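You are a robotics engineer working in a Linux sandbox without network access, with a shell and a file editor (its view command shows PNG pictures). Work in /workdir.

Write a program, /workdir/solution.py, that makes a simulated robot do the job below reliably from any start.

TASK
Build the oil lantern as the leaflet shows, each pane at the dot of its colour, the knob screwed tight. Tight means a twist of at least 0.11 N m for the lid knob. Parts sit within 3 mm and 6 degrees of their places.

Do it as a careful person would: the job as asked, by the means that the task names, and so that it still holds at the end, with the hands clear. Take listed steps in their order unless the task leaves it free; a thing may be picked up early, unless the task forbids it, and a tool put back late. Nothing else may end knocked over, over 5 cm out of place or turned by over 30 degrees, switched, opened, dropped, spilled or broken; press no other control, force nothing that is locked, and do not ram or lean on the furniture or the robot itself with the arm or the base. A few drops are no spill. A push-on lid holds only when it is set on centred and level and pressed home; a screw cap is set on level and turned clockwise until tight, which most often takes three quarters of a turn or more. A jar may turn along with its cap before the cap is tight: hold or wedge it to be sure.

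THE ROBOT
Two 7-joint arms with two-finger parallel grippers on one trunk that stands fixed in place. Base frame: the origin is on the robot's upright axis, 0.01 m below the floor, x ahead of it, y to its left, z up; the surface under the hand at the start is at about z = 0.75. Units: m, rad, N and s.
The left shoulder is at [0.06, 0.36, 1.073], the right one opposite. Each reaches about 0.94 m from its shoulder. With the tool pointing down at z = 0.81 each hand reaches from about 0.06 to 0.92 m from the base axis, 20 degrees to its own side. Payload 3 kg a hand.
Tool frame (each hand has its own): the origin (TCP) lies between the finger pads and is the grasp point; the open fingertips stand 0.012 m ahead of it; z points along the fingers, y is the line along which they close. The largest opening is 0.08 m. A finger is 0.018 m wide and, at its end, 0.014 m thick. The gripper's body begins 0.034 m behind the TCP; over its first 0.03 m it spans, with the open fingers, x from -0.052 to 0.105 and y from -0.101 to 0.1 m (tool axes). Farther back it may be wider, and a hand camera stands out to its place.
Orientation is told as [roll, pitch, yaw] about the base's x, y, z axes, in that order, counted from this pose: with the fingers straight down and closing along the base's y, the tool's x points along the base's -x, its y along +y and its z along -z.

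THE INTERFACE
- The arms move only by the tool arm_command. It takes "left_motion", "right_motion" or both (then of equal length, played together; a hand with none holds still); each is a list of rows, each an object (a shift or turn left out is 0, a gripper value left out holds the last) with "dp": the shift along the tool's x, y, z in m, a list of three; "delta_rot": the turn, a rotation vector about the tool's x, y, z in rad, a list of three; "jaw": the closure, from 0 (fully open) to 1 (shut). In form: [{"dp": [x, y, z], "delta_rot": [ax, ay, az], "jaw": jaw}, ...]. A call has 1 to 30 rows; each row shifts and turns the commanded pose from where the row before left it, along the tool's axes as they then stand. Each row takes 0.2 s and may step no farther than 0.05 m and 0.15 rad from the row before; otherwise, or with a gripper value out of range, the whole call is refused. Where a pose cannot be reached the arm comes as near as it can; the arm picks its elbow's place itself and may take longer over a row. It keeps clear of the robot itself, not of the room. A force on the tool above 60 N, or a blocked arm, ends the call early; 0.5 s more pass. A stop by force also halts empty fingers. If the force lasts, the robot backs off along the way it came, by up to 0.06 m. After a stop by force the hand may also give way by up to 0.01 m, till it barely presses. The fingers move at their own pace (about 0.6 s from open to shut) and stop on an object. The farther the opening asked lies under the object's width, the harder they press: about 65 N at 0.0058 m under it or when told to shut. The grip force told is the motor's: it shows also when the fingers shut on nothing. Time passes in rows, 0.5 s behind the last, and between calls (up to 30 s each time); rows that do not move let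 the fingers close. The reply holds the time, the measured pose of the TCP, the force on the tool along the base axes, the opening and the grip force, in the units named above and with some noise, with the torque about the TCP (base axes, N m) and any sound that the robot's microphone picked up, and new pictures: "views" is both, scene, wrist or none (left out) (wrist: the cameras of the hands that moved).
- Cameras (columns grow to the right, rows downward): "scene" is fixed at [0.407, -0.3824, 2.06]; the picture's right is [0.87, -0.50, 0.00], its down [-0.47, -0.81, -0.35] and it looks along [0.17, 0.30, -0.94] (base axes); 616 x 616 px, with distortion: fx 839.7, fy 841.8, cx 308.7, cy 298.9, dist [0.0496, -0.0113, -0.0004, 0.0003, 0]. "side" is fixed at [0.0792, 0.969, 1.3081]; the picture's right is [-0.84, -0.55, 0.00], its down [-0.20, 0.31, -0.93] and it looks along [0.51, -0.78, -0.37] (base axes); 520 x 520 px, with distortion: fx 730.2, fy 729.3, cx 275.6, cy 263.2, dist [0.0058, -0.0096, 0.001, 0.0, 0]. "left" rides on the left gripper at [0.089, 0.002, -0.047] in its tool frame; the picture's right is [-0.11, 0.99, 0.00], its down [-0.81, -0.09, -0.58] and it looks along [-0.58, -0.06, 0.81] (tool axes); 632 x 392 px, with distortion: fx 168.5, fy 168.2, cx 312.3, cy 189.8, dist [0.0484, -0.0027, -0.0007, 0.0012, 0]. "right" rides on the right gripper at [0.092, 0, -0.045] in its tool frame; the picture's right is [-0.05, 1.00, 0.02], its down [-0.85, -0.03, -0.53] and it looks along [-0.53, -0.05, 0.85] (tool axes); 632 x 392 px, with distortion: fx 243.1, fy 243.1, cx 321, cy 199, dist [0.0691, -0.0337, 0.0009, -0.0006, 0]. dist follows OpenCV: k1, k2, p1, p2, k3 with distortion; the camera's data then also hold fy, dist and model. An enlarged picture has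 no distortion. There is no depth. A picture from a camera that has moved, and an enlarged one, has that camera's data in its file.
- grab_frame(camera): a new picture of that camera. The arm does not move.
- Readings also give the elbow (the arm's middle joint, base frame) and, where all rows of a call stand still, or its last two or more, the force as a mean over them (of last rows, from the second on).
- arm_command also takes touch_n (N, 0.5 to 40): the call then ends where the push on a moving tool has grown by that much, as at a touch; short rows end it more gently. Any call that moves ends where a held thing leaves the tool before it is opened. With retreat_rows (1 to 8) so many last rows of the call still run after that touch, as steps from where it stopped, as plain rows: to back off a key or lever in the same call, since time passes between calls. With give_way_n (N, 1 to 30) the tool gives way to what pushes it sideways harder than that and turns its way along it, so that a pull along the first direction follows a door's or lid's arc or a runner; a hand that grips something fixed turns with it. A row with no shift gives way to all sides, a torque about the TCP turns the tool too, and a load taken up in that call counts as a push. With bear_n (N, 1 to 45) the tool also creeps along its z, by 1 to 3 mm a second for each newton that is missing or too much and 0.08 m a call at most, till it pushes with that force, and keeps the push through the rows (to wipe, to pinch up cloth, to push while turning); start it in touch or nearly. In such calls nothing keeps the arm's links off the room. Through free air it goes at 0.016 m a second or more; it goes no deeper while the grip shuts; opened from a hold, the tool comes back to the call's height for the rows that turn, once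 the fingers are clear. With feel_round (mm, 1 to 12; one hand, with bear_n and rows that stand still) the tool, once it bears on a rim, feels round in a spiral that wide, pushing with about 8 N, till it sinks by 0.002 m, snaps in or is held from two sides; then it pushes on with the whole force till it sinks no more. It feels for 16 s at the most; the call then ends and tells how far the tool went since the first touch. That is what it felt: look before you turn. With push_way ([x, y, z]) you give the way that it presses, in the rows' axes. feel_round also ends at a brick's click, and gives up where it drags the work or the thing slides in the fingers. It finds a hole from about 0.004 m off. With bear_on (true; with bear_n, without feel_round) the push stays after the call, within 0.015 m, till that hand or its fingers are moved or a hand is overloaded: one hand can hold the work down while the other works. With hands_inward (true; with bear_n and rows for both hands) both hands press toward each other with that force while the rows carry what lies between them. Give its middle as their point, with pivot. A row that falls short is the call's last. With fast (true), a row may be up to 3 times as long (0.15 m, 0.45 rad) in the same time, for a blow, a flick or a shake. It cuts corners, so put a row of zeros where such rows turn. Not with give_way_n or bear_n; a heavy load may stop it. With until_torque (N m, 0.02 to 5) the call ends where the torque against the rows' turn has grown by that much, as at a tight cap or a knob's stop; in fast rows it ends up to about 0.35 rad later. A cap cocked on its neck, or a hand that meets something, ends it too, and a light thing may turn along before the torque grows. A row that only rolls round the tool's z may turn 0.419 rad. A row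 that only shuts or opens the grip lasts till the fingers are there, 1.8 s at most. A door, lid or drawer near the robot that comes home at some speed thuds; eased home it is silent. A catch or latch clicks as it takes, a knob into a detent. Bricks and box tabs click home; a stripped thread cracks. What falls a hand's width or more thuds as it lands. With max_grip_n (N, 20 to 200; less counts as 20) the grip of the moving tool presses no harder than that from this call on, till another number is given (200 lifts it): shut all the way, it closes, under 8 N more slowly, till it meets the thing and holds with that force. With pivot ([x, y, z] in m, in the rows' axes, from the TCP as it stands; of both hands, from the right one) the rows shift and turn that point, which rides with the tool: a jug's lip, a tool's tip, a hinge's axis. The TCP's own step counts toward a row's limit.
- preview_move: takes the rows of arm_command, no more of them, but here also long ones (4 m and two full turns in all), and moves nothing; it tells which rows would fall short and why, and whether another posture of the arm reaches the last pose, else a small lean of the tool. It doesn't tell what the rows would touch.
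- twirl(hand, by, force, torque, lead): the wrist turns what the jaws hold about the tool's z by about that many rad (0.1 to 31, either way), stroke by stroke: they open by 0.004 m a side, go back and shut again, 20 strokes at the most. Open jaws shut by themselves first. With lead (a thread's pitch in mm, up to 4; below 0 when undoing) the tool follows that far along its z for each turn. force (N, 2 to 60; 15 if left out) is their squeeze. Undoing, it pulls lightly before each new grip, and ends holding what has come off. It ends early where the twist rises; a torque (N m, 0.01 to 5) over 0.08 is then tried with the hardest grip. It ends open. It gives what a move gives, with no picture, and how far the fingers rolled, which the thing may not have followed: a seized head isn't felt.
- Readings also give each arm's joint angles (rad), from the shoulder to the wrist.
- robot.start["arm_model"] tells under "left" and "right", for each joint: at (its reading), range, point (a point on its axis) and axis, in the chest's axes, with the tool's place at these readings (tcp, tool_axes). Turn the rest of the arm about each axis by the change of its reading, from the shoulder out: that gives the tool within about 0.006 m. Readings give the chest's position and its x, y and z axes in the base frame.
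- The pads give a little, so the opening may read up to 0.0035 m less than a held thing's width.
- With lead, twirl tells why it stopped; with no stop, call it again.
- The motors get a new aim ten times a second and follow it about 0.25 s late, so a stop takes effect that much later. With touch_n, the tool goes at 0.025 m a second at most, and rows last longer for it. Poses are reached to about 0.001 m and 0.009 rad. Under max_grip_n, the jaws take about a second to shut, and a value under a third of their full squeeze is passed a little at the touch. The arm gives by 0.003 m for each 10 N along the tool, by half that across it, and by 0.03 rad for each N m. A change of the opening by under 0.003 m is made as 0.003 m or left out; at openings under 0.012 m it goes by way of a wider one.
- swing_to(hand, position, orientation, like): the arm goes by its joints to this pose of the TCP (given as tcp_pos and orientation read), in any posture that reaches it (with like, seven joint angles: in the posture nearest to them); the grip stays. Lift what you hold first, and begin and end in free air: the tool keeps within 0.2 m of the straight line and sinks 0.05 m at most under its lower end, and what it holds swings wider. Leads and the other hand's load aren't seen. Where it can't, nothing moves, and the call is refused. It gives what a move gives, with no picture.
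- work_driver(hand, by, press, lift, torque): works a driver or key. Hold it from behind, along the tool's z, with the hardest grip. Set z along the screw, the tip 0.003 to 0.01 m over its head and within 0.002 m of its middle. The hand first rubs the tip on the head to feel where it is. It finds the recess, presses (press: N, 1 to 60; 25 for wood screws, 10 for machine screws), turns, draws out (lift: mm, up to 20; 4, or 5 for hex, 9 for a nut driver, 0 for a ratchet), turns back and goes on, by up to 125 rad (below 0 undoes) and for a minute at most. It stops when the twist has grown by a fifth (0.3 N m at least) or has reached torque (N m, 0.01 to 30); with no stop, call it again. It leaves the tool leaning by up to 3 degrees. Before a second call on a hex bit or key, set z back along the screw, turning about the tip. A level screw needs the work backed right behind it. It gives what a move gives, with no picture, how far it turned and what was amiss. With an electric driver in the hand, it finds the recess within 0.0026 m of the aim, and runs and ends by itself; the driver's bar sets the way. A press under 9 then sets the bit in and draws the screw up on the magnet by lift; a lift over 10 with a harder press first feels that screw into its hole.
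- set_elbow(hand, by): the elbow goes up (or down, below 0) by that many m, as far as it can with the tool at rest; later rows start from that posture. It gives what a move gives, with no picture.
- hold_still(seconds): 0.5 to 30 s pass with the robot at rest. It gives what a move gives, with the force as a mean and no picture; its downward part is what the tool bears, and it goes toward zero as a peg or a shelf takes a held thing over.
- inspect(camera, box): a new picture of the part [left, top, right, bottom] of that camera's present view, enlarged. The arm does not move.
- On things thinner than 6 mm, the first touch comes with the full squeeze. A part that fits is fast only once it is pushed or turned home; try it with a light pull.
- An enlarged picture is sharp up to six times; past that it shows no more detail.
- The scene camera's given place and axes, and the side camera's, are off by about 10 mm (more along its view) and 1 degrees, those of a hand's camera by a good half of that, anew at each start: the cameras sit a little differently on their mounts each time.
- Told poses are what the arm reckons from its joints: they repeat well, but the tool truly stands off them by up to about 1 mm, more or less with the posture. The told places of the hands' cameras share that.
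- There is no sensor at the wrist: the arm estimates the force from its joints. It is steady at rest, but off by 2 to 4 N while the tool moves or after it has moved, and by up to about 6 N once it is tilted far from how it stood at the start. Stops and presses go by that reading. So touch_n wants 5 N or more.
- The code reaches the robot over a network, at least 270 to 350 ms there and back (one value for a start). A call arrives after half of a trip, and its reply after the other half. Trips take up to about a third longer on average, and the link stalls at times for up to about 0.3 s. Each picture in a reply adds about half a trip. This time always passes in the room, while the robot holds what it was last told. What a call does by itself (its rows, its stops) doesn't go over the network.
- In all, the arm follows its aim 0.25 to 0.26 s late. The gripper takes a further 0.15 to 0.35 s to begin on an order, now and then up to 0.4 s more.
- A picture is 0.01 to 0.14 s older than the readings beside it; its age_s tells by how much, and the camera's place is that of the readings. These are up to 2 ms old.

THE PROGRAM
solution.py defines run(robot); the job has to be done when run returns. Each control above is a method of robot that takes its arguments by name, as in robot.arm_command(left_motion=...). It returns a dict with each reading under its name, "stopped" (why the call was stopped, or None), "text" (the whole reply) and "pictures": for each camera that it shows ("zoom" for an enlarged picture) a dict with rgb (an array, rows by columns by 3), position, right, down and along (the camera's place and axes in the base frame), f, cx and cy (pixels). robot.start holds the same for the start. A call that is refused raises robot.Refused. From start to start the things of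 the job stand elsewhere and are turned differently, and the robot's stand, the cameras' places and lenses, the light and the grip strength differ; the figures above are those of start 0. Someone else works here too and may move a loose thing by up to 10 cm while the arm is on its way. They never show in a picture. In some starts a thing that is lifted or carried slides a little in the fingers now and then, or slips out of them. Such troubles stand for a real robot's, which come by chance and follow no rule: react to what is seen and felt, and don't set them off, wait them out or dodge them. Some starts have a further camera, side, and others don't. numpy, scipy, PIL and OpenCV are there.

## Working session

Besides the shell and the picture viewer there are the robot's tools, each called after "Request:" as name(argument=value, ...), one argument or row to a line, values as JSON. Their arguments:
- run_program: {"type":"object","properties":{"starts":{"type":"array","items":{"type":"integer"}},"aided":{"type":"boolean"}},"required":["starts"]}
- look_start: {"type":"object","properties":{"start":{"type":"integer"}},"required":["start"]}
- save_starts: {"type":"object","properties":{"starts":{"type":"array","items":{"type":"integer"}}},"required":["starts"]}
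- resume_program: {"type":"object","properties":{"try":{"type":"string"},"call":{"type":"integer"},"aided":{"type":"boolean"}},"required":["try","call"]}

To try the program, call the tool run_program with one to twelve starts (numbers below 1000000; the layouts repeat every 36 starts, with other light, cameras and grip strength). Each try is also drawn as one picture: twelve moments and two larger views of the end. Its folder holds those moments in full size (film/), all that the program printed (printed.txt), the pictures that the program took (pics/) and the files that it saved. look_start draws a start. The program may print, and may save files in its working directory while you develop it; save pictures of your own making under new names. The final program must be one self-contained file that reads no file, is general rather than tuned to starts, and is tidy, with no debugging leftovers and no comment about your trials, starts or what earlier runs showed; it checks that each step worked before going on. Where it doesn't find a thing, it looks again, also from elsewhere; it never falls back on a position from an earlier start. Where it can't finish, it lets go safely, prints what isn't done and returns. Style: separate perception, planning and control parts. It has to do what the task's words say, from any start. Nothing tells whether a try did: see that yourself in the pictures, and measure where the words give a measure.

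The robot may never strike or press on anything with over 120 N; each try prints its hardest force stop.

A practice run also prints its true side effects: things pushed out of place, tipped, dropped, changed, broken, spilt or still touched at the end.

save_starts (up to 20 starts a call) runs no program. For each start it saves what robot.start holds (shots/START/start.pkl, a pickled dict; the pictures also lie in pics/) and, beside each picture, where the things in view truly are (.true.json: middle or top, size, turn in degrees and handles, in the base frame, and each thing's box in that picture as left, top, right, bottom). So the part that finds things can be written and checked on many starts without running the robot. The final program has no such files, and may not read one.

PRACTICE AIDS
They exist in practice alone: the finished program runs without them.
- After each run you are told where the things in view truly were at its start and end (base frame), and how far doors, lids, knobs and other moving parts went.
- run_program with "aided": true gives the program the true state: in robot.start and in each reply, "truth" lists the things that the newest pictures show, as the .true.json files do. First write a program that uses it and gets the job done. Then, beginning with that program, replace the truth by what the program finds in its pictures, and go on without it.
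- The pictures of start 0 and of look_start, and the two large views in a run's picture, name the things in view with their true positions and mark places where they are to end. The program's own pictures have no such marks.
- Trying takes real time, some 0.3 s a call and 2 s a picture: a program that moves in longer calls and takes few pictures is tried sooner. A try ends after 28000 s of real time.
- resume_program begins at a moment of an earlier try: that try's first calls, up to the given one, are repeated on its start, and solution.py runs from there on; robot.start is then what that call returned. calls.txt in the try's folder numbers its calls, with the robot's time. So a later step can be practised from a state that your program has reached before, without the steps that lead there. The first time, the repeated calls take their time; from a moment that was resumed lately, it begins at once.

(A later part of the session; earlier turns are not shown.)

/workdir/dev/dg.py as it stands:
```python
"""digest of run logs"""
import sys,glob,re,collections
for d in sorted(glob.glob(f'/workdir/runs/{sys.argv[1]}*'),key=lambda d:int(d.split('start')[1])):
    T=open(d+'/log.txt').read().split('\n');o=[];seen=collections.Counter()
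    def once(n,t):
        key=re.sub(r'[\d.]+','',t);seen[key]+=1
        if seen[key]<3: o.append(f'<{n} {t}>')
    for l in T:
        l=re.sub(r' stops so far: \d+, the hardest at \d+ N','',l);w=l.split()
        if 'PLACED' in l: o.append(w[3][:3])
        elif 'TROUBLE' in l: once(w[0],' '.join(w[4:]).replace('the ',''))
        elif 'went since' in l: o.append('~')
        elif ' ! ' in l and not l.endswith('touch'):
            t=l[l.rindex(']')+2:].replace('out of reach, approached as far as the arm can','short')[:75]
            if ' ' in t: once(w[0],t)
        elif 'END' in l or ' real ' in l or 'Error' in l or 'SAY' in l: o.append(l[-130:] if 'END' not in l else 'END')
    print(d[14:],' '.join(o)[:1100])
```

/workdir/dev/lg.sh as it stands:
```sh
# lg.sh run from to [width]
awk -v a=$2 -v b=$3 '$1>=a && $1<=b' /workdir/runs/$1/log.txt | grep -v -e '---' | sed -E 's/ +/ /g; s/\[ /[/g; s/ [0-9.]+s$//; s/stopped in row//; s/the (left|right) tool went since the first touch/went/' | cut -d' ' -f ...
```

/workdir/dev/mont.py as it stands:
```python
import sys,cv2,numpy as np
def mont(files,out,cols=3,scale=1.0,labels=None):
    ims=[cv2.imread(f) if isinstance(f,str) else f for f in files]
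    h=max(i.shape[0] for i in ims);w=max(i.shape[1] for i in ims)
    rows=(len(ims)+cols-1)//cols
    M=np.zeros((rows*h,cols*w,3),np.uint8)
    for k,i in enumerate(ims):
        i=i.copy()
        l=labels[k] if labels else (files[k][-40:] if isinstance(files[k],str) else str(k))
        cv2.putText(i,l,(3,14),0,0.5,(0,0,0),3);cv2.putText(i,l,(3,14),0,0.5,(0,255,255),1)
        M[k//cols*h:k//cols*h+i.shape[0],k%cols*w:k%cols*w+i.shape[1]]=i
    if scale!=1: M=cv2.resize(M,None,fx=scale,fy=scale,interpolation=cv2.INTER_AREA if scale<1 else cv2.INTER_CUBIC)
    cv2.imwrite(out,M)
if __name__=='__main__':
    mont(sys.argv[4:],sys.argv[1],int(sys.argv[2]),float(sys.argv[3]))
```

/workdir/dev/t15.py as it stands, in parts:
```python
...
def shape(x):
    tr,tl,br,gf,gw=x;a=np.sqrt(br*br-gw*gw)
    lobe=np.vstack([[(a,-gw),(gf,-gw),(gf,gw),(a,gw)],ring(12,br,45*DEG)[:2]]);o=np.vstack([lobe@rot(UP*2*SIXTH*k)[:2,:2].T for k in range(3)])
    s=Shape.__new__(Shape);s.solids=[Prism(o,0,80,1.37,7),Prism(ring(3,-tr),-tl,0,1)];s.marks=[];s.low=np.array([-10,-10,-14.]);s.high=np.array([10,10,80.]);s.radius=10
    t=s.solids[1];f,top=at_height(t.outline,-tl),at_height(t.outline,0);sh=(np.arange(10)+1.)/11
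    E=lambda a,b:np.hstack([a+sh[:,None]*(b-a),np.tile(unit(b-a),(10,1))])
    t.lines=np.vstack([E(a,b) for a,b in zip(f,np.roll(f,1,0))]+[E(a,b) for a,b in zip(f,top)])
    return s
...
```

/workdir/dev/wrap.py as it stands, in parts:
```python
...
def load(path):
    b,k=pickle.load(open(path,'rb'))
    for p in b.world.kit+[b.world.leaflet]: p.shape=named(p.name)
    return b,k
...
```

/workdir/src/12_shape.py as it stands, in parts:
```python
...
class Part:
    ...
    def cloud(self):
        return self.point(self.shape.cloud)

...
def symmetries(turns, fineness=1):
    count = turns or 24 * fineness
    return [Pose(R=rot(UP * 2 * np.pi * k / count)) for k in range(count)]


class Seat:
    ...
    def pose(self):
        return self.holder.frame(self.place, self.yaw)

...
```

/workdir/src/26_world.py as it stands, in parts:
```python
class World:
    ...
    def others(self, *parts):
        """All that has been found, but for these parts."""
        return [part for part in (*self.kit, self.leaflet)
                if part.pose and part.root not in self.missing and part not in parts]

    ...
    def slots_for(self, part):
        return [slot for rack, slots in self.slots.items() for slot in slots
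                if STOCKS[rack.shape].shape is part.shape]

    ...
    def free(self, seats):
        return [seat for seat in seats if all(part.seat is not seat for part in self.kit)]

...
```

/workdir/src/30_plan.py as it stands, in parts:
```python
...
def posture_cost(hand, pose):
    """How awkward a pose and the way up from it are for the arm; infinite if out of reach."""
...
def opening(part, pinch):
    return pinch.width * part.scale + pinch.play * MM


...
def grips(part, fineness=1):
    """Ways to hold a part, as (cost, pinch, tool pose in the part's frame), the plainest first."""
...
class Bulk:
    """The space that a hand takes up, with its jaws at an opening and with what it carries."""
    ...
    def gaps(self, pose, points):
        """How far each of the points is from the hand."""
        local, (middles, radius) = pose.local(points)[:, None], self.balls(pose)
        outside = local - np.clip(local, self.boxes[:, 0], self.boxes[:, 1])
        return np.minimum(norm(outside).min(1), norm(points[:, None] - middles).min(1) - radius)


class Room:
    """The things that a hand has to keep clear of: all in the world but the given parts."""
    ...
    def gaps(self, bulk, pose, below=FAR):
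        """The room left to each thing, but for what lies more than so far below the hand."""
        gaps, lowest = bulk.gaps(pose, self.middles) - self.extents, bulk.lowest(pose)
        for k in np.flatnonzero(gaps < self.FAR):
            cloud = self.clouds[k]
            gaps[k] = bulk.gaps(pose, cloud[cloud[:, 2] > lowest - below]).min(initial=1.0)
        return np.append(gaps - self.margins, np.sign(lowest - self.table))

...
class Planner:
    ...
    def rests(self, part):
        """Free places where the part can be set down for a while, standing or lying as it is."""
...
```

Request:
run_program(
  starts=[36,47,54,55,40,37],
  aided=true,
)

```text
start 36: the program ran to its end; ended at 1627 s after 907 calls; force stops 0; side effects: none; picture: runs/033_start36/film.png
truly, at the start (base frame, m): grooved post middle [0.596, 0.243, 0.809], turned 159.0 degrees; grooved post middle [0.597, 0.194, 0.809], turned -118.0 degrees; grooved post middle [0.643, 0.244, 0.809], turned 6.0 degrees; grooved post middle [0.644, 0.195, 0.809], turned -63.0 degrees; grooved post middle [0.69, 0.245, 0.809], turned -175.0 degrees; grooved post middle [0.691, 0.196, 0.809], turned -135.0 degrees; red pane middle [0.917, -0.084, 0.794], turned -81.0 degrees; orange pane middle [0.751, -0.111, 0.794], turned 99.0 degrees; yellow pane middle [0.784, -0.106, 0.794], turned 99.0 degrees; green pane middle [0.851, -0.095, 0.794], turned 99.0 degrees; blue pane middle [0.884, -0.089, 0.794], turned 99.0 degrees; purple pane middle [0.817, -0.1, 0.794], turned -81.0 degrees; drip dish middle [0.826, -0.271, 0.757], turned -64.0 degrees; candle cup middle [0.767, 0.184, 0.761], turned 99.0 degrees; votive candle middle [0.732, 0.353, 0.766], turned -106.0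 degrees; lantern crown middle [0.7, -0.326, 0.755], turned -17.0 degrees
truly, at the end (base frame, m): grooved post middle [0.777, 0.034, 0.806], turned 105.0 degrees; grooved post middle [0.762, 0.09, 0.806], turned 165.0 degrees; grooved post middle [0.736, -0.007, 0.806], turned -75.0 degrees; grooved post middle [0.665, 0.064, 0.806], turned 44.0 degrees; grooved post middle [0.706, 0.105, 0.806], turned -135.0 degrees; grooved post middle [0.68, 0.008, 0.806], turned -15.0 degrees; red pane middle [0.672, 0.036, 0.805], turned -75.0 degrees; orange pane middle [0.707, 0.0, 0.805], turned -15.0 degrees; yellow pane middle [0.756, 0.013, 0.805], turned 45.0 degrees; green pane middle [0.77, 0.062, 0.805], turned 105.0 degrees; blue pane middle [0.734, 0.097, 0.805], turned 165.0 degrees; purple pane middle [0.685, 0.084, 0.805], turned -135.0 degrees; drip dish middle [0.721, 0.049, 0.768], turned 132.0 degrees; candle cup middle [0.721, 0.05, 0.776], turned -170.0 degrees; votive candle middle [0.72, 0.05, 0.785], turned -121.0 degrees; lantern crown middle [0.721, 0.048, 0.851], turned 45.0 degrees

start 47: the program ran to its end; ended at 1393 s after 765 calls; force stops 0; side effects: none; picture: runs/033_start47/film.png
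truly, at the start (base frame, m): grooved post middle [0.708, 0.334, 0.803], turned 99.0 degrees; grooved post middle [0.71, 0.283, 0.803], turned -94.0 degrees; grooved post middle [0.757, 0.335, 0.803], turned -55.0 degrees; grooved post middle [0.758, 0.285, 0.803], turned -149.0 degrees; grooved post middle [0.805, 0.336, 0.803], turned -120.0 degrees; grooved post middle [0.806, 0.286, 0.803], turned -37.0 degrees; red pane middle [0.621, -0.037, 0.787], turned -122.0 degrees; orange pane middle [0.591, -0.018, 0.787], turned 58.0 degrees; yellow pane middle [0.68, -0.075, 0.787], turned 58.0 degrees; green pane middle [0.709, -0.093, 0.787], turned 57.0 degrees; blue pane middle [0.65, -0.056, 0.787], turned 58.0 degrees; purple pane middle [0.738, -0.112, 0.787], turned 58.0 degrees; drip dish middle [0.799, -0.322, 0.749], turned 68.0 degrees; candle cup middle [0.478, 0.115, 0.753], turned -7.0 degrees; votive candle middle [0.487, -0.007, 0.758], turned -98.0 degrees; lantern crown middle [0.525, -0.19, 0.746], turned -11.0 degrees
truly, at the end (base frame, m): grooved post middle [0.693, 0.06, 0.799], turned 52.0 degrees; grooved post middle [0.715, 0.004, 0.799], turned -129.0 degrees; grooved post middle [0.774, -0.004, 0.799], turned 52.0 degrees; grooved post middle [0.73, 0.107, 0.799], turned -128.0 degrees; grooved post middle [0.811, 0.043, 0.799], turned -8.0 degrees; grooved post middle [0.789, 0.099, 0.799], turned -68.0 degrees; red pane middle [0.711, 0.084, 0.798], turned -128.0 degrees; orange pane middle [0.704, 0.032, 0.798], turned 112.0 degrees; yellow pane middle [0.744, 0.0, 0.798], turned -8.0 degrees; green pane middle [0.792, 0.019, 0.798], turned 52.0 degrees; blue pane middle [0.801, 0.071, 0.798], turned -68.0 degrees; purple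 pane middle [0.76, 0.103, 0.798], turned -8.0 degrees; drip dish middle [0.752, 0.051, 0.76], turned 135.0 degrees; candle cup middle [0.753, 0.051, 0.768], turned -75.0 degrees; votive candle middle [0.752, 0.052, 0.777], turned -166.0 degrees; lantern crown middle [0.753, 0.051, 0.846], turned -8.0 degrees

start 54: the program ran to its end; ended at 1546 s after 864 calls; force stops 0; side effects: none; picture: runs/033_start54/film.png
truly, at the start (base frame, m): grooved post middle [0.607, 0.132, 0.79], turned -5.0 degrees; grooved post middle [0.636, 0.093, 0.79], turned -109.0 degrees; grooved post middle [0.645, 0.16, 0.79], turned -21.0 degrees; grooved post middle [0.674, 0.121, 0.79], turned 175.0 degrees; grooved post middle [0.682, 0.187, 0.79], turned 120.0 degrees; grooved post middle [0.711, 0.148, 0.79], turned 22.0 degrees; red pane middle [0.754, -0.197, 0.774], turned 87.0 degrees; orange pane middle [0.687, -0.193, 0.774], turned -93.0 degrees; yellow pane middle [0.721, -0.195, 0.774], turned 87.0 degrees; green pane middle [0.654, -0.191, 0.774], turned 87.0 degrees; blue pane middle [0.821, -0.2, 0.774], turned 87.0 degrees; purple pane middle [0.788, -0.198, 0.774], turned -93.0 degrees; drip dish middle [0.778, -0.401, 0.738], turned -43.0 degrees; candle cup middle [0.85, 0.063, 0.741], turned -117.0 degrees; votive candle middle [0.516, 0.091, 0.747], turned -29.0 degrees; lantern crown middle [0.491, -0.363, 0.735], turned -89.0 degrees
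truly, at the end (base frame, m): grooved post middle [0.714, -0.076, 0.786], turned 87.0 degrees; grooved post middle [0.717, -0.019, 0.786], turned -92.0 degrees; grooved post middle [0.662, -0.103, 0.786], turned 27.0 degrees; grooved post middle [0.614, -0.071, 0.786], turned -153.0 degrees; grooved post middle [0.668, 0.013, 0.786], turned 87.0 degrees; grooved post middle [0.618, -0.014, 0.786], turned 147.0 degrees; red pane middle [0.616, -0.042, 0.785], turned 86.0 degrees; orange pane middle [0.637, -0.087, 0.785], turned -33.0 degrees; yellow pane middle [0.689, -0.089, 0.785], turned 27.0 degrees; green pane middle [0.716, -0.047, 0.785], turned 87.0 degrees; blue pane middle [0.693, -0.003, 0.785], turned -33.0 degrees; purple pane middle [0.806, -0.205, 0.774], turned -93.0 degrees; drip dish middle [0.665, -0.046, 0.749], turned 58.0 degrees; candle cup middle [0.666, -0.045, 0.756], turned 135.0 degrees; votive candle middle [0.666, -0.044, 0.765], turned -137.0 degrees; lantern crown middle [0.491, -0.363, 0.735], turned -89.0 degrees

start 55: the program ran to its end; ended at 1426 s after 815 calls; force stops 0; side effects: none; picture: runs/033_start55/film.png
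truly, at the start (base frame, m): grooved post middle [0.662, 0.279, 0.811], turned -116.0 degrees; grooved post middle [0.653, 0.227, 0.811], turned -23.0 degrees; grooved post middle [0.712, 0.271, 0.811], turned -112.0 degrees; grooved post middle [0.703, 0.219, 0.811], turned 162.0 degrees; grooved post middle [0.762, 0.263, 0.811], turned 119.0 degrees; grooved post middle [0.753, 0.211, 0.811], turned 178.0 degrees; red pane middle [0.745, -0.171, 0.794], turned 84.0 degrees; orange pane middle [0.818, -0.179, 0.794], turned -96.0 degrees; yellow pane middle [0.709, -0.167, 0.794], turned 84.0 degrees; green pane middle [0.636, -0.159, 0.794], turned 84.0 degrees; blue pane middle [0.782, -0.175, 0.794], turned -96.0 degrees; purple pane middle [0.673, -0.163, 0.794], turned 84.0 degrees; drip dish middle [0.545, 0.189, 0.755], turned -57.0 degrees; candle cup middle [0.841, 0.255, 0.759], turned 93.0 degrees; votive candle middle [0.804, -0.274, 0.764], turned 119.0 degrees; lantern crown middle [0.65, -0.316, 0.752], turned -94.0 degrees
truly, at the end (base frame, m): grooved post middle [0.798, -0.018, 0.807], turned -120.0 degrees; grooved post middle [0.766, -0.072, 0.807], turned -60.0 degrees; grooved post middle [0.704, 0.037, 0.807], turned -120.0 degrees; grooved post middle [0.672, -0.017, 0.807], turned 179.0 degrees; grooved post middle [0.767, 0.037, 0.807], turned 179.0 degrees; grooved post middle [0.703, -0.072, 0.807], turned 119.0 degrees; red pane middle [0.688, -0.044, 0.806], turned 120.0 degrees; orange pane middle [0.735, -0.072, 0.806], turned 180.0 degrees; yellow pane middle [0.782, -0.045, 0.806], turned 60.0 degrees; green pane middle [0.783, 0.01, 0.806], turned 119.0 degrees; blue pane middle [0.735, 0.037, 0.806], turned 180.0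 degrees; purple pane middle [0.688, 0.009, 0.806], turned 60.0 degrees; drip dish middle [0.735, -0.017, 0.767], turned -132.0 degrees; candle cup middle [0.735, -0.017, 0.775], turned -178.0 degrees; votive candle middle [0.735, -0.017, 0.785], turned 29.0 degrees; lantern crown middle [0.735, -0.017, 0.857], turned 0.0 degrees

start 40: the program ran to its end; ended at 757 s after 378 calls; force stops 0; side effects: none; picture: runs/033_start40/film.png
truly, at the start (base frame, m): grooved post middle [0.64, 0.15, 0.798], turned -158.0 degrees; grooved post middle [0.63, 0.102, 0.798], turned -31.0 degrees; grooved post middle [0.686, 0.141, 0.798], turned 62.0 degrees; grooved post middle [0.676, 0.093, 0.798], turned 169.0 degrees; grooved post middle [0.732, 0.132, 0.798], turned -171.0 degrees; grooved post middle [0.722, 0.084, 0.798], turned 84.0 degrees; red pane middle [0.623, -0.267, 0.783], turned -127.0 degrees; orange pane middle [0.569, -0.227, 0.783], turned -127.0 degrees; yellow pane middle [0.516, -0.187, 0.783], turned 53.0 degrees; green pane middle [0.542, -0.207, 0.783], turned -127.0 degrees; blue pane middle [0.596, -0.247, 0.783], turned -127.0 degrees; purple pane middle [0.65, -0.287, 0.783], turned 53.0 degrees; drip dish middle [0.801, 0.047, 0.746], turned -101.0 degrees; candle cup middle [0.685, 0.204, 0.75], turned 24.0 degrees; votive candle middle [0.8, -0.356, 0.755], turned 47.0 degrees; lantern crown middle [0.497, -0.344, 0.744], turned -115.0 degrees
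truly, at the end (base frame, m): grooved post middle [0.693, -0.11, 0.795], turned -34.0 degrees; grooved post middle [0.697, -0.052, 0.795], turned 26.0 degrees; grooved post middle [0.726, 0.027, 0.748], turned 53.0 degrees; grooved post middle [0.65, -0.02, 0.795], turned -153.0 degrees; grooved post middle [0.598, -0.045, 0.795], turned 146.0 degrees; grooved post middle [0.641, -0.135, 0.795], turned 26.0 degrees; red pane middle [0.623, -0.267, 0.783], turned -127.0 degrees; orange pane middle [0.569, -0.227, 0.783], turned -127.0 degrees; yellow pane middle [0.516, -0.187, 0.783], turned 53.0 degrees; green pane middle [0.542, -0.207, 0.783], turned -127.0 degrees; blue pane middle [0.596, -0.247, 0.783], turned -127.0 degrees; purple pane middle [0.65, -0.287, 0.783], turned 53.0 degrees; drip dish middle [0.646, -0.077, 0.757], turned 120.0 degrees; candle cup middle [0.646, -0.076, 0.765], turned -26.0 degrees; votive candle middle [0.646, -0.077, 0.774], turned 147.0 degrees; lantern crown middle [0.497, -0.344, 0.744], turned -115.0 degrees

start 37: the program ran to its end; ended at 1468 s after 840 calls; force stops 0; side effects: none; picture: runs/033_start37/film.png
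truly, at the start (base frame, m): grooved post middle [0.466, 0.149, 0.794], turned -102.0 degrees; grooved post middle [0.475, 0.099, 0.794], turned 118.0 degrees; grooved post middle [0.513, 0.157, 0.794], turned 101.0 degrees; grooved post middle [0.522, 0.108, 0.794], turned 109.0 degrees; grooved post middle [0.56, 0.166, 0.794], turned 129.0 degrees; grooved post middle [0.569, 0.117, 0.794], turned -92.0 degrees; red pane middle [0.6, -0.161, 0.778], turned 100.0 degrees; orange pane middle [0.77, -0.129, 0.778], turned 100.0 degrees; yellow pane middle [0.702, -0.142, 0.778], turned -80.0 degrees; green pane middle [0.668, -0.148, 0.778], turned 100.0 degrees; blue pane middle [0.736, -0.136, 0.778], turned -80.0 degrees; purple pane middle [0.634, -0.155, 0.778], turned 100.0 degrees; drip dish middle [0.461, 0.38, 0.74], turned 102.0 degrees; candle cup middle [0.754, -0.294, 0.744], turned -33.0 degrees; votive candle middle [0.522, 0.262, 0.749], turned 81.0 degrees; lantern crown middle [0.462, -0.289, 0.738], turned -105.0 degrees
truly, at the end (base frame, m): grooved post middle [0.672, -0.004, 0.79], turned -110.0 degrees; grooved post middle [0.651, -0.059, 0.79], turned 68.0 degrees; grooved post middle [0.592, -0.069, 0.79], turned 9.0 degrees; grooved post middle [0.575, 0.033, 0.79], turned 10.0 degrees; grooved post middle [0.634, 0.042, 0.79], turned -170.0 degrees; grooved post middle [0.554, -0.023, 0.79], turned -51.0 degrees; red pane middle [0.573, -0.046, 0.789], turned 129.0 degrees; orange pane middle [0.622, -0.064, 0.789], turned 9.0 degrees; yellow pane middle [0.661, -0.031, 0.789], turned -111.0 degrees; green pane middle [0.653, 0.019, 0.789], turned 129.0 degrees; blue pane middle [0.605, 0.038, 0.789], turned -171.0 degrees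; purple pane middle [0.565, 0.005, 0.789], turned 69.0 degrees; drip dish middle [0.613, -0.013, 0.752], turned 37.0 degrees; candle cup middle [0.613, -0.012, 0.759], turned 52.0 degrees; votive candle middle [0.613, -0.012, 0.769], turned 30.0 degrees; lantern crown middle [0.613, -0.013, 0.837], turned -111.0 degrees
```

```bash
cd /workdir && python3 dev/dg.py 033; for s in 36 47 55 37; do grep -aE '^([-0-9.]+ ){20}' runs/033_start$s/log.txt | awk '{s=0;for(i=1;i<=20;i++)s+=$i; printf "%.2f ", s/20}'; grep -a -c "wring 2.3" runs/033_start$s/log.txt; done; sh dev/lg.sh 033_start40 340 380 150 | grep -v -e elbow -e settle -e side | tail -22
```

```text
033_start36 dis cup can pos pos ~ pos pos pos ~ pos ora yel pur blu blu red red <593 base is not where it was> cro bow lid ~ kno END 907  1626 real 2021 cpu 97
033_start37 dis cup can pos pos ~ pos pos pos pos red pur gre yel blu ora ora cro bow lid kno END 840  1468 real 1994 cpu 80
033_start40 dis cup can pos pos ~ pos pos pos <371 0.0 heard: thud stopped in row 8 (left hand): the held thing left the tool;> <371 post is not where it was> <377 no hand can bring post to its place> <377 no hand can bring post to its place> 377   720 SAY give up no hand can bring the post to its place END 378   756 real 728 cpu 261
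033_start47 kno dis cup can pos pos pos pos pos pos ora red yel blu gre pur cro bow lid kno END 765  1393 real 1658 cpu 83
033_start54 kno dis cup can ~ pos pos pos pos pos pos gre <431 0.0 stopped in row 4 (right hand): the held thing left the tool; the comman> <431 purple pane is not where it was> <509 purple pane is not to be seen> <581 purple pane is not to be seen> red yel ora <768 grip missed blue pane> <783 grip missed blue pane> <791 blue pane is not where it was> blu blu <862 no hand can bring purple pane to its place> <862 no hand can bring purple pane to its place> 862  1520 SAY give up no hand can bring the purple pane to its place END 864  1546 real 1202 cpu 163
033_start55 dis cup can pos pos pos pos pos pos ora blu red pur yel gre cro bow lid kno END 815  1426 real 2080 cpu 84
0.19 0.04 0.27 0.07 2
0.10 -0.15 1
0.24 0.09 0.34 0.04 2
0.26 0.11 0.28 0.11 2
352 655 PLAN post right cost 0.9 w18.4 tilt 7 roll -0.6 at [0.685 0.14 0.758] -> base
358 673 #139 see post rack 0.80 d[0.6 -0.2 0.1] r[-0. -0. -0.3]
359 673 #140 see post 0.77 d[0.2 0.3 -0. ] r[0.3 -0.2 -47.3] true[0.8 0.1 0.3]
359 673 PLAN post left cost 1.0 w18.4 tilt 7 roll 0.1 at [0.686 0.14 0.758] -> base
363 689 #141 see post rack 0.78 d[-0.6 -0.3 0.2] r[0. -0. 0.1]
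364 689 #142 see post 0.77 d[0.3 -0.4 -0. ] r[-0.2 0. 0.4] true[0.5 -0.5 0.4]
365 692 reached [0.2 0.2 0.3] [-0. -0.1 -0.2]
366 692 #143 see post 0.78 d[-0.1 -0.2 0.1] r[-0. 0. -1.] true[0.4 -0.6 0.5]
368 697 reached [0.4 0.1 0.6] [0. -0. -0.]
369 698 shut post 18.3
371 702 ! left [0.6652, 0.0865, 0.9623] [0.0, 2.3, 1.2] 0.0 heard: thud  8 (left hand): the held thing left the tool; the commanded pose is now the me
371 702 TROUBLE put the post is not where it was
377 720 ROUND post True False [0.694 0.05 0.747] 90 [0.09, 0.48, 0.27, 0.17, 0.1, 0.15, 0.48, 0.35, 0.37, 0.35, 0.38, 0.31, 0.31, 0.3, 0.19, 0.16, 0.1
377 720 TROUBLE choose no hand can bring the post to its place
377 720 TROUBLE choose no hand can bring the post to its place
377 720 TROUBLE choose no hand can bring the post to its place
377 720 TROUBLE choose no hand can bring the post to its place
377 720 TROUBLE choose no hand can bring the post to its place
377 720 TROUBLE choose no hand can bring the post to its place
377 720 SAY give up no hand can bring the post to its place
378 756 END
378 756 real 728 cpu 261
```

```bash
cd /workdir && grep -a "side post" runs/033_start40/log.txt | cut -c1-120;  sh dev/lg.sh 033_start54 418 440 150 | grep -v -e elbow -e settle | tail -14; sh dev/lg.sh 033_start54 755 865 150 | grep -e PLAN -e ROUND -e TROUBLE -e shut -e PLACED -e touched| uniq | head -24; python3 dev/mont.py view/a.png 3 0.75 runs/033_start40/ov/14[456].jpg $(grep -a "side purple" runs/033_start54/log.txt | head -3 | sed -E 's/.*#([0-9]+) .*/runs\/033_start54\/ov\/\1.jpg/')
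```

```text
377   720   #144 side post 0.48 d[ 0.2 -0.2 -0.5] r[ 1.6 -1.3  0. ] true[ 0.2 -1.  -1.6] 8.0s
377   720   #145 side post 0.48 d[ 0.2 -0.2 -0.5] r[ 1.6 -1.3  0. ] true[ 0.2 -1.  -1.6] 8.0s
377   720   #146 side post 0.48 d[ 0.2 -0.2 -0.5] r[ 1.6 -1.3  0. ] true[ 0.2 -1.  -1.6] 8.0s
421 836 PLACED green pane [0.4 0. 0. ] base
421 836 PLAN purple pane right cost 2.4 w2.8 tilt 0 roll 0.5 at [0.786 -0.198 0.736] -> base
423 841 #162 see pane rack 0.72 d[0.1 0.3 -0. ] r[0. 0. 0.]
424 841 #163 see purple pane 0.84 d[0.2 -0.1 0. ] r[-0. 0. -0.5] true[-1.3 -0.2 0.3]
425 845 reached [0.3 0.5 -0.2] [0.1 0.1 0. ]
426 845 #164 see purple pane 0.84 d[-0.1 -0. -0. ] r[-0.1 0.1 0.1] true[-1.3 -0.2 0.3]
428 849 reached [-0.1 0.1 -0. ] [0.2 0. -0.1]
429 850 shut purple pane 2.9
431 854 ! right [0.787, -0.1977, 0.9367] [0.3, -0.2, 1.4] 0.0  4 (right hand): the held thing left the tool; the commanded pose is now the measured on
431 854 TROUBLE put the purple pane is not where it was
437 867 #165 side purple pane 0.35 d[-0.3 0.7 -1.5] r[1.3 -3.7 -1. ] true[8.9 13.8 -31.4]
437 867 #166 side purple pane 0.35 d[-0.3 0.7 -1.5] r[1.3 -3.7 -1. ] true[8.9 13.8 -31.4]
437 867 #167 side purple pane 0.35 d[-0.3 0.7 -1.5] r[1.3 -3.7 -1. ] true[8.9 13.8 -31.4]
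437 867 ROUND purple pane False False [0.787 -0.198 0.867] 0 [0.12, 0.13, 0.25, 0.12, 0.23, 0.31, 0.16, 0.13, 0.0, 0.0, 0.24, 0.35, 0.34, 0.28, 0.22]
759 1304 PLACED orange pane [-0.3 -0.5 0. ] base
759 1304 PLAN blue pane right cost 3.0 w2.8 tilt 0 roll 0.5 at [0.82 -0.2 0.736] -> base
768 1321 TROUBLE shut the grip missed the blue pane
768 1321 PLAN blue pane right cost 4.3 w2.8 tilt 0 roll -2.6 at [0.82 -0.2 0.736] -> base
774 1334 PLAN blue pane right cost 4.4 w2.8 tilt 2 roll -2.6 at [0.826 -0.199 0.736] -> base
783 1352 TROUBLE shut the grip missed the blue pane
783 1352 PLAN blue pane right cost 6.2 w2.8 tilt 2 roll 0.5 at [0.826 -0.204 0.736] -> base
787 1362 PLAN blue pane right cost 7.7 w49.3 tilt 3 roll -1.0 at [0.83 -0.205 0.736] -> pane rack
791 1370 TROUBLE advance the blue pane is not where it was
797 1391 ROUND blue pane True True [0.831 -0.2 0.736] 4 [0.31, 0.12, 0.52, 0.19, 0.52]
797 1391 PLAN blue pane right cost 6.4 w2.8 tilt 4 roll 0.5 at [0.831 -0.2 0.736] -> base
806 1413 TROUBLE shut the grip missed the blue pane
806 1413 PLAN blue pane right cost 7.6 w2.8 tilt 4 roll -2.6 at [0.831 -0.2 0.736] -> base
810 1423 PLAN blue pane right cost 9.4 w49.3 tilt 12 roll 2.1 at [0.838 -0.2 0.736] -> pane rack
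820 1447 shut blue pane 48.6
832 1472 touched [1.5 0.1 2.8] [0. -0. -0.1]
839 1479 PLACED blue pane [1.1 0.8 -0.2] pane rack
839 1479 PLAN blue pane right cost 1.5 w2.8 tilt 0 roll 0.5 at [0.739 -0.194 0.736] -> base
847 1495 shut blue pane 2.9
857 1516 touched [0.3 -0.4 2.9] [-0.1 0.2 -0. ]
862 1520 PLACED blue pane [0.3 -0.5 -0.1] base
862 1520 TROUBLE choose no hand can bring the purple pane to its place
```

View /workdir/view/a.png

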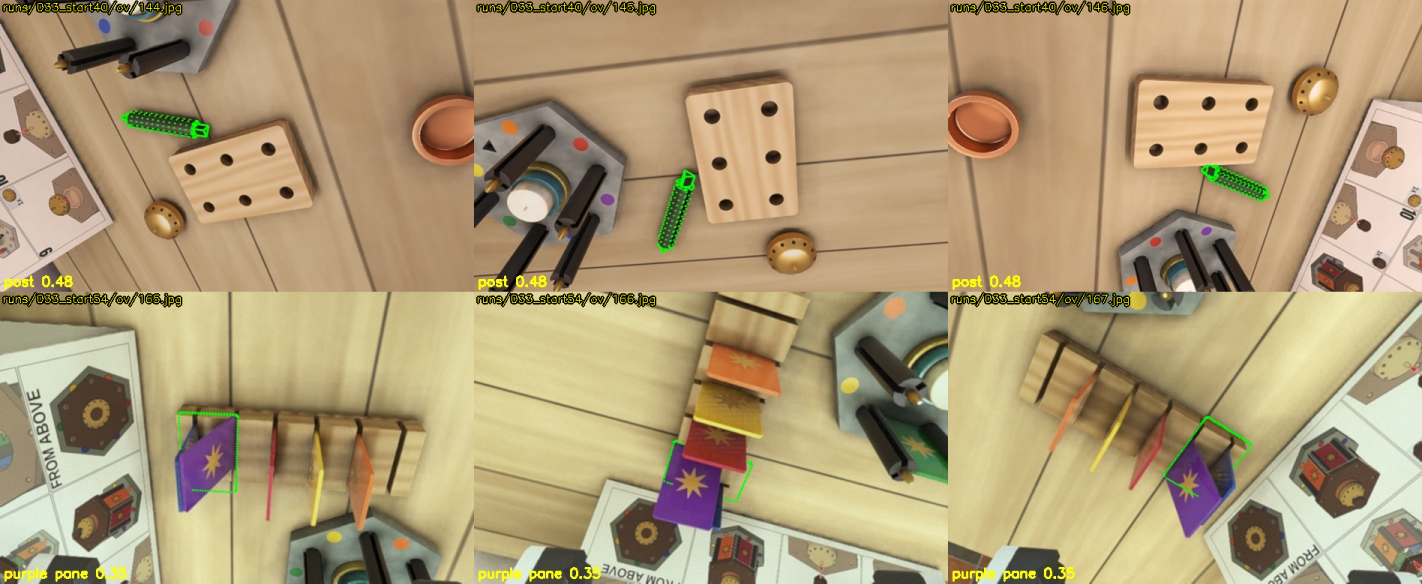

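```bash
cd /workdir/dev && cat > why.py <<'E'
from lib import *
import wrap as W
b,_=W.load(f'/workdir/runs/{sys.argv[1]}/snap/{sys.argv[2]}.pkl');w=b.world;P=b.planner
part=[p for p in w.kit if p.lies][0];room=Room(w,part);names=[p.name for p in w.others(part)]+['table']
import collections
def why(pose,tag,turns):
    C=collections.Counter()
    for (c,pinch,g),hand in itertools.product(G,HANDS):
        bulk=Bulk(hand,opening(part,pinch))
        for t in symmetries(turns):
            q=pose@t@g
            if posture_cost(hand,q)==np.inf: C['posture']+=1;continue
            gp=room.gaps(bulk,q,0);C[names[gp.argmin()] if gp.min()<=0 else 'ok']+=1
    print(tag,pose.p,dict(C))
G=grips(part);why(part.pose,'pick',part.shape.turns);print(w.table,part.cloud[:,2].min())
for r in P.rests(part)[:4]: why(r.pose,'rest',part.shape.turns)
for r in w.free(w.slots_for(part))[:2]: why(r.pose,'slot',r.turns)
E
python3 why.py 033_start40 377; grep -a "PLAN.*post\|shut post\|held post\|touched" ../runs/030_start1/log.txt | awk '$1>600 && $1<750' | sed -E 's/ +/ /g' | cut -c1-130 | head -12
```

```text
pick [0.694 0.05  0.747] {'posture': 604, 'table': 68}
0.7391338708155325 0.7371851469550325
rest [ 0.41  -0.     0.748] {'posture': 420, 'table': 228, 'ok': 24}
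rest [ 0.45  -0.04   0.748] {'posture': 543, 'table': 117, 'ok': 10, 'bowl': 2}
rest [ 0.49  -0.     0.748] {'posture': 408, 'table': 240, 'ok': 24}
rest [0.45  0.04  0.748] {'posture': 543, 'table': 117, 'ok': 12}
slot [0.63  0.101 0.758] {'ok': 1308, 'posture': 3564, 'post': 268, 'base': 48, 'post rack': 40, 'bowl': 32, 'table': 116}
slot [0.64  0.149 0.758] {'ok': 1532, 'posture': 3664, 'post rack': 28, 'bowl': 32, 'post': 8, 'table': 112}
605 1019 PLAN post left cost 0.9 w18.4 tilt 0 roll -1.8 at [0.558 0.166 0.755] -> base 0.3s
615 1046 shut post 18.2
619 1052 #347 held post 0.46 d[ 0. 0.6 -0.1] r[0.3 0. 0.2] true[ 0. -0.2 1.3] 0.4s
622 1058 #349 held post 0.43 d[ 0.1 -0.1 0.1] r[-0. -0. 0.] true[ 0.3 -0.7 1.2] 3.8s
624 1068 touched [ 0.2 -0.7 2.6] [-0.1 -0.1 0.1]
628 1071 PLAN post left cost 0.4 w18.4 tilt 0 roll -0.7 at [0.513 0.157 0.755] -> base 0.1s
631 1075 PLAN post left cost 0.7 w18.4 tilt 1 roll -0.2 at [0.513 0.156 0.754] -> base 0.1s
639 1090 shut post 18.1
```

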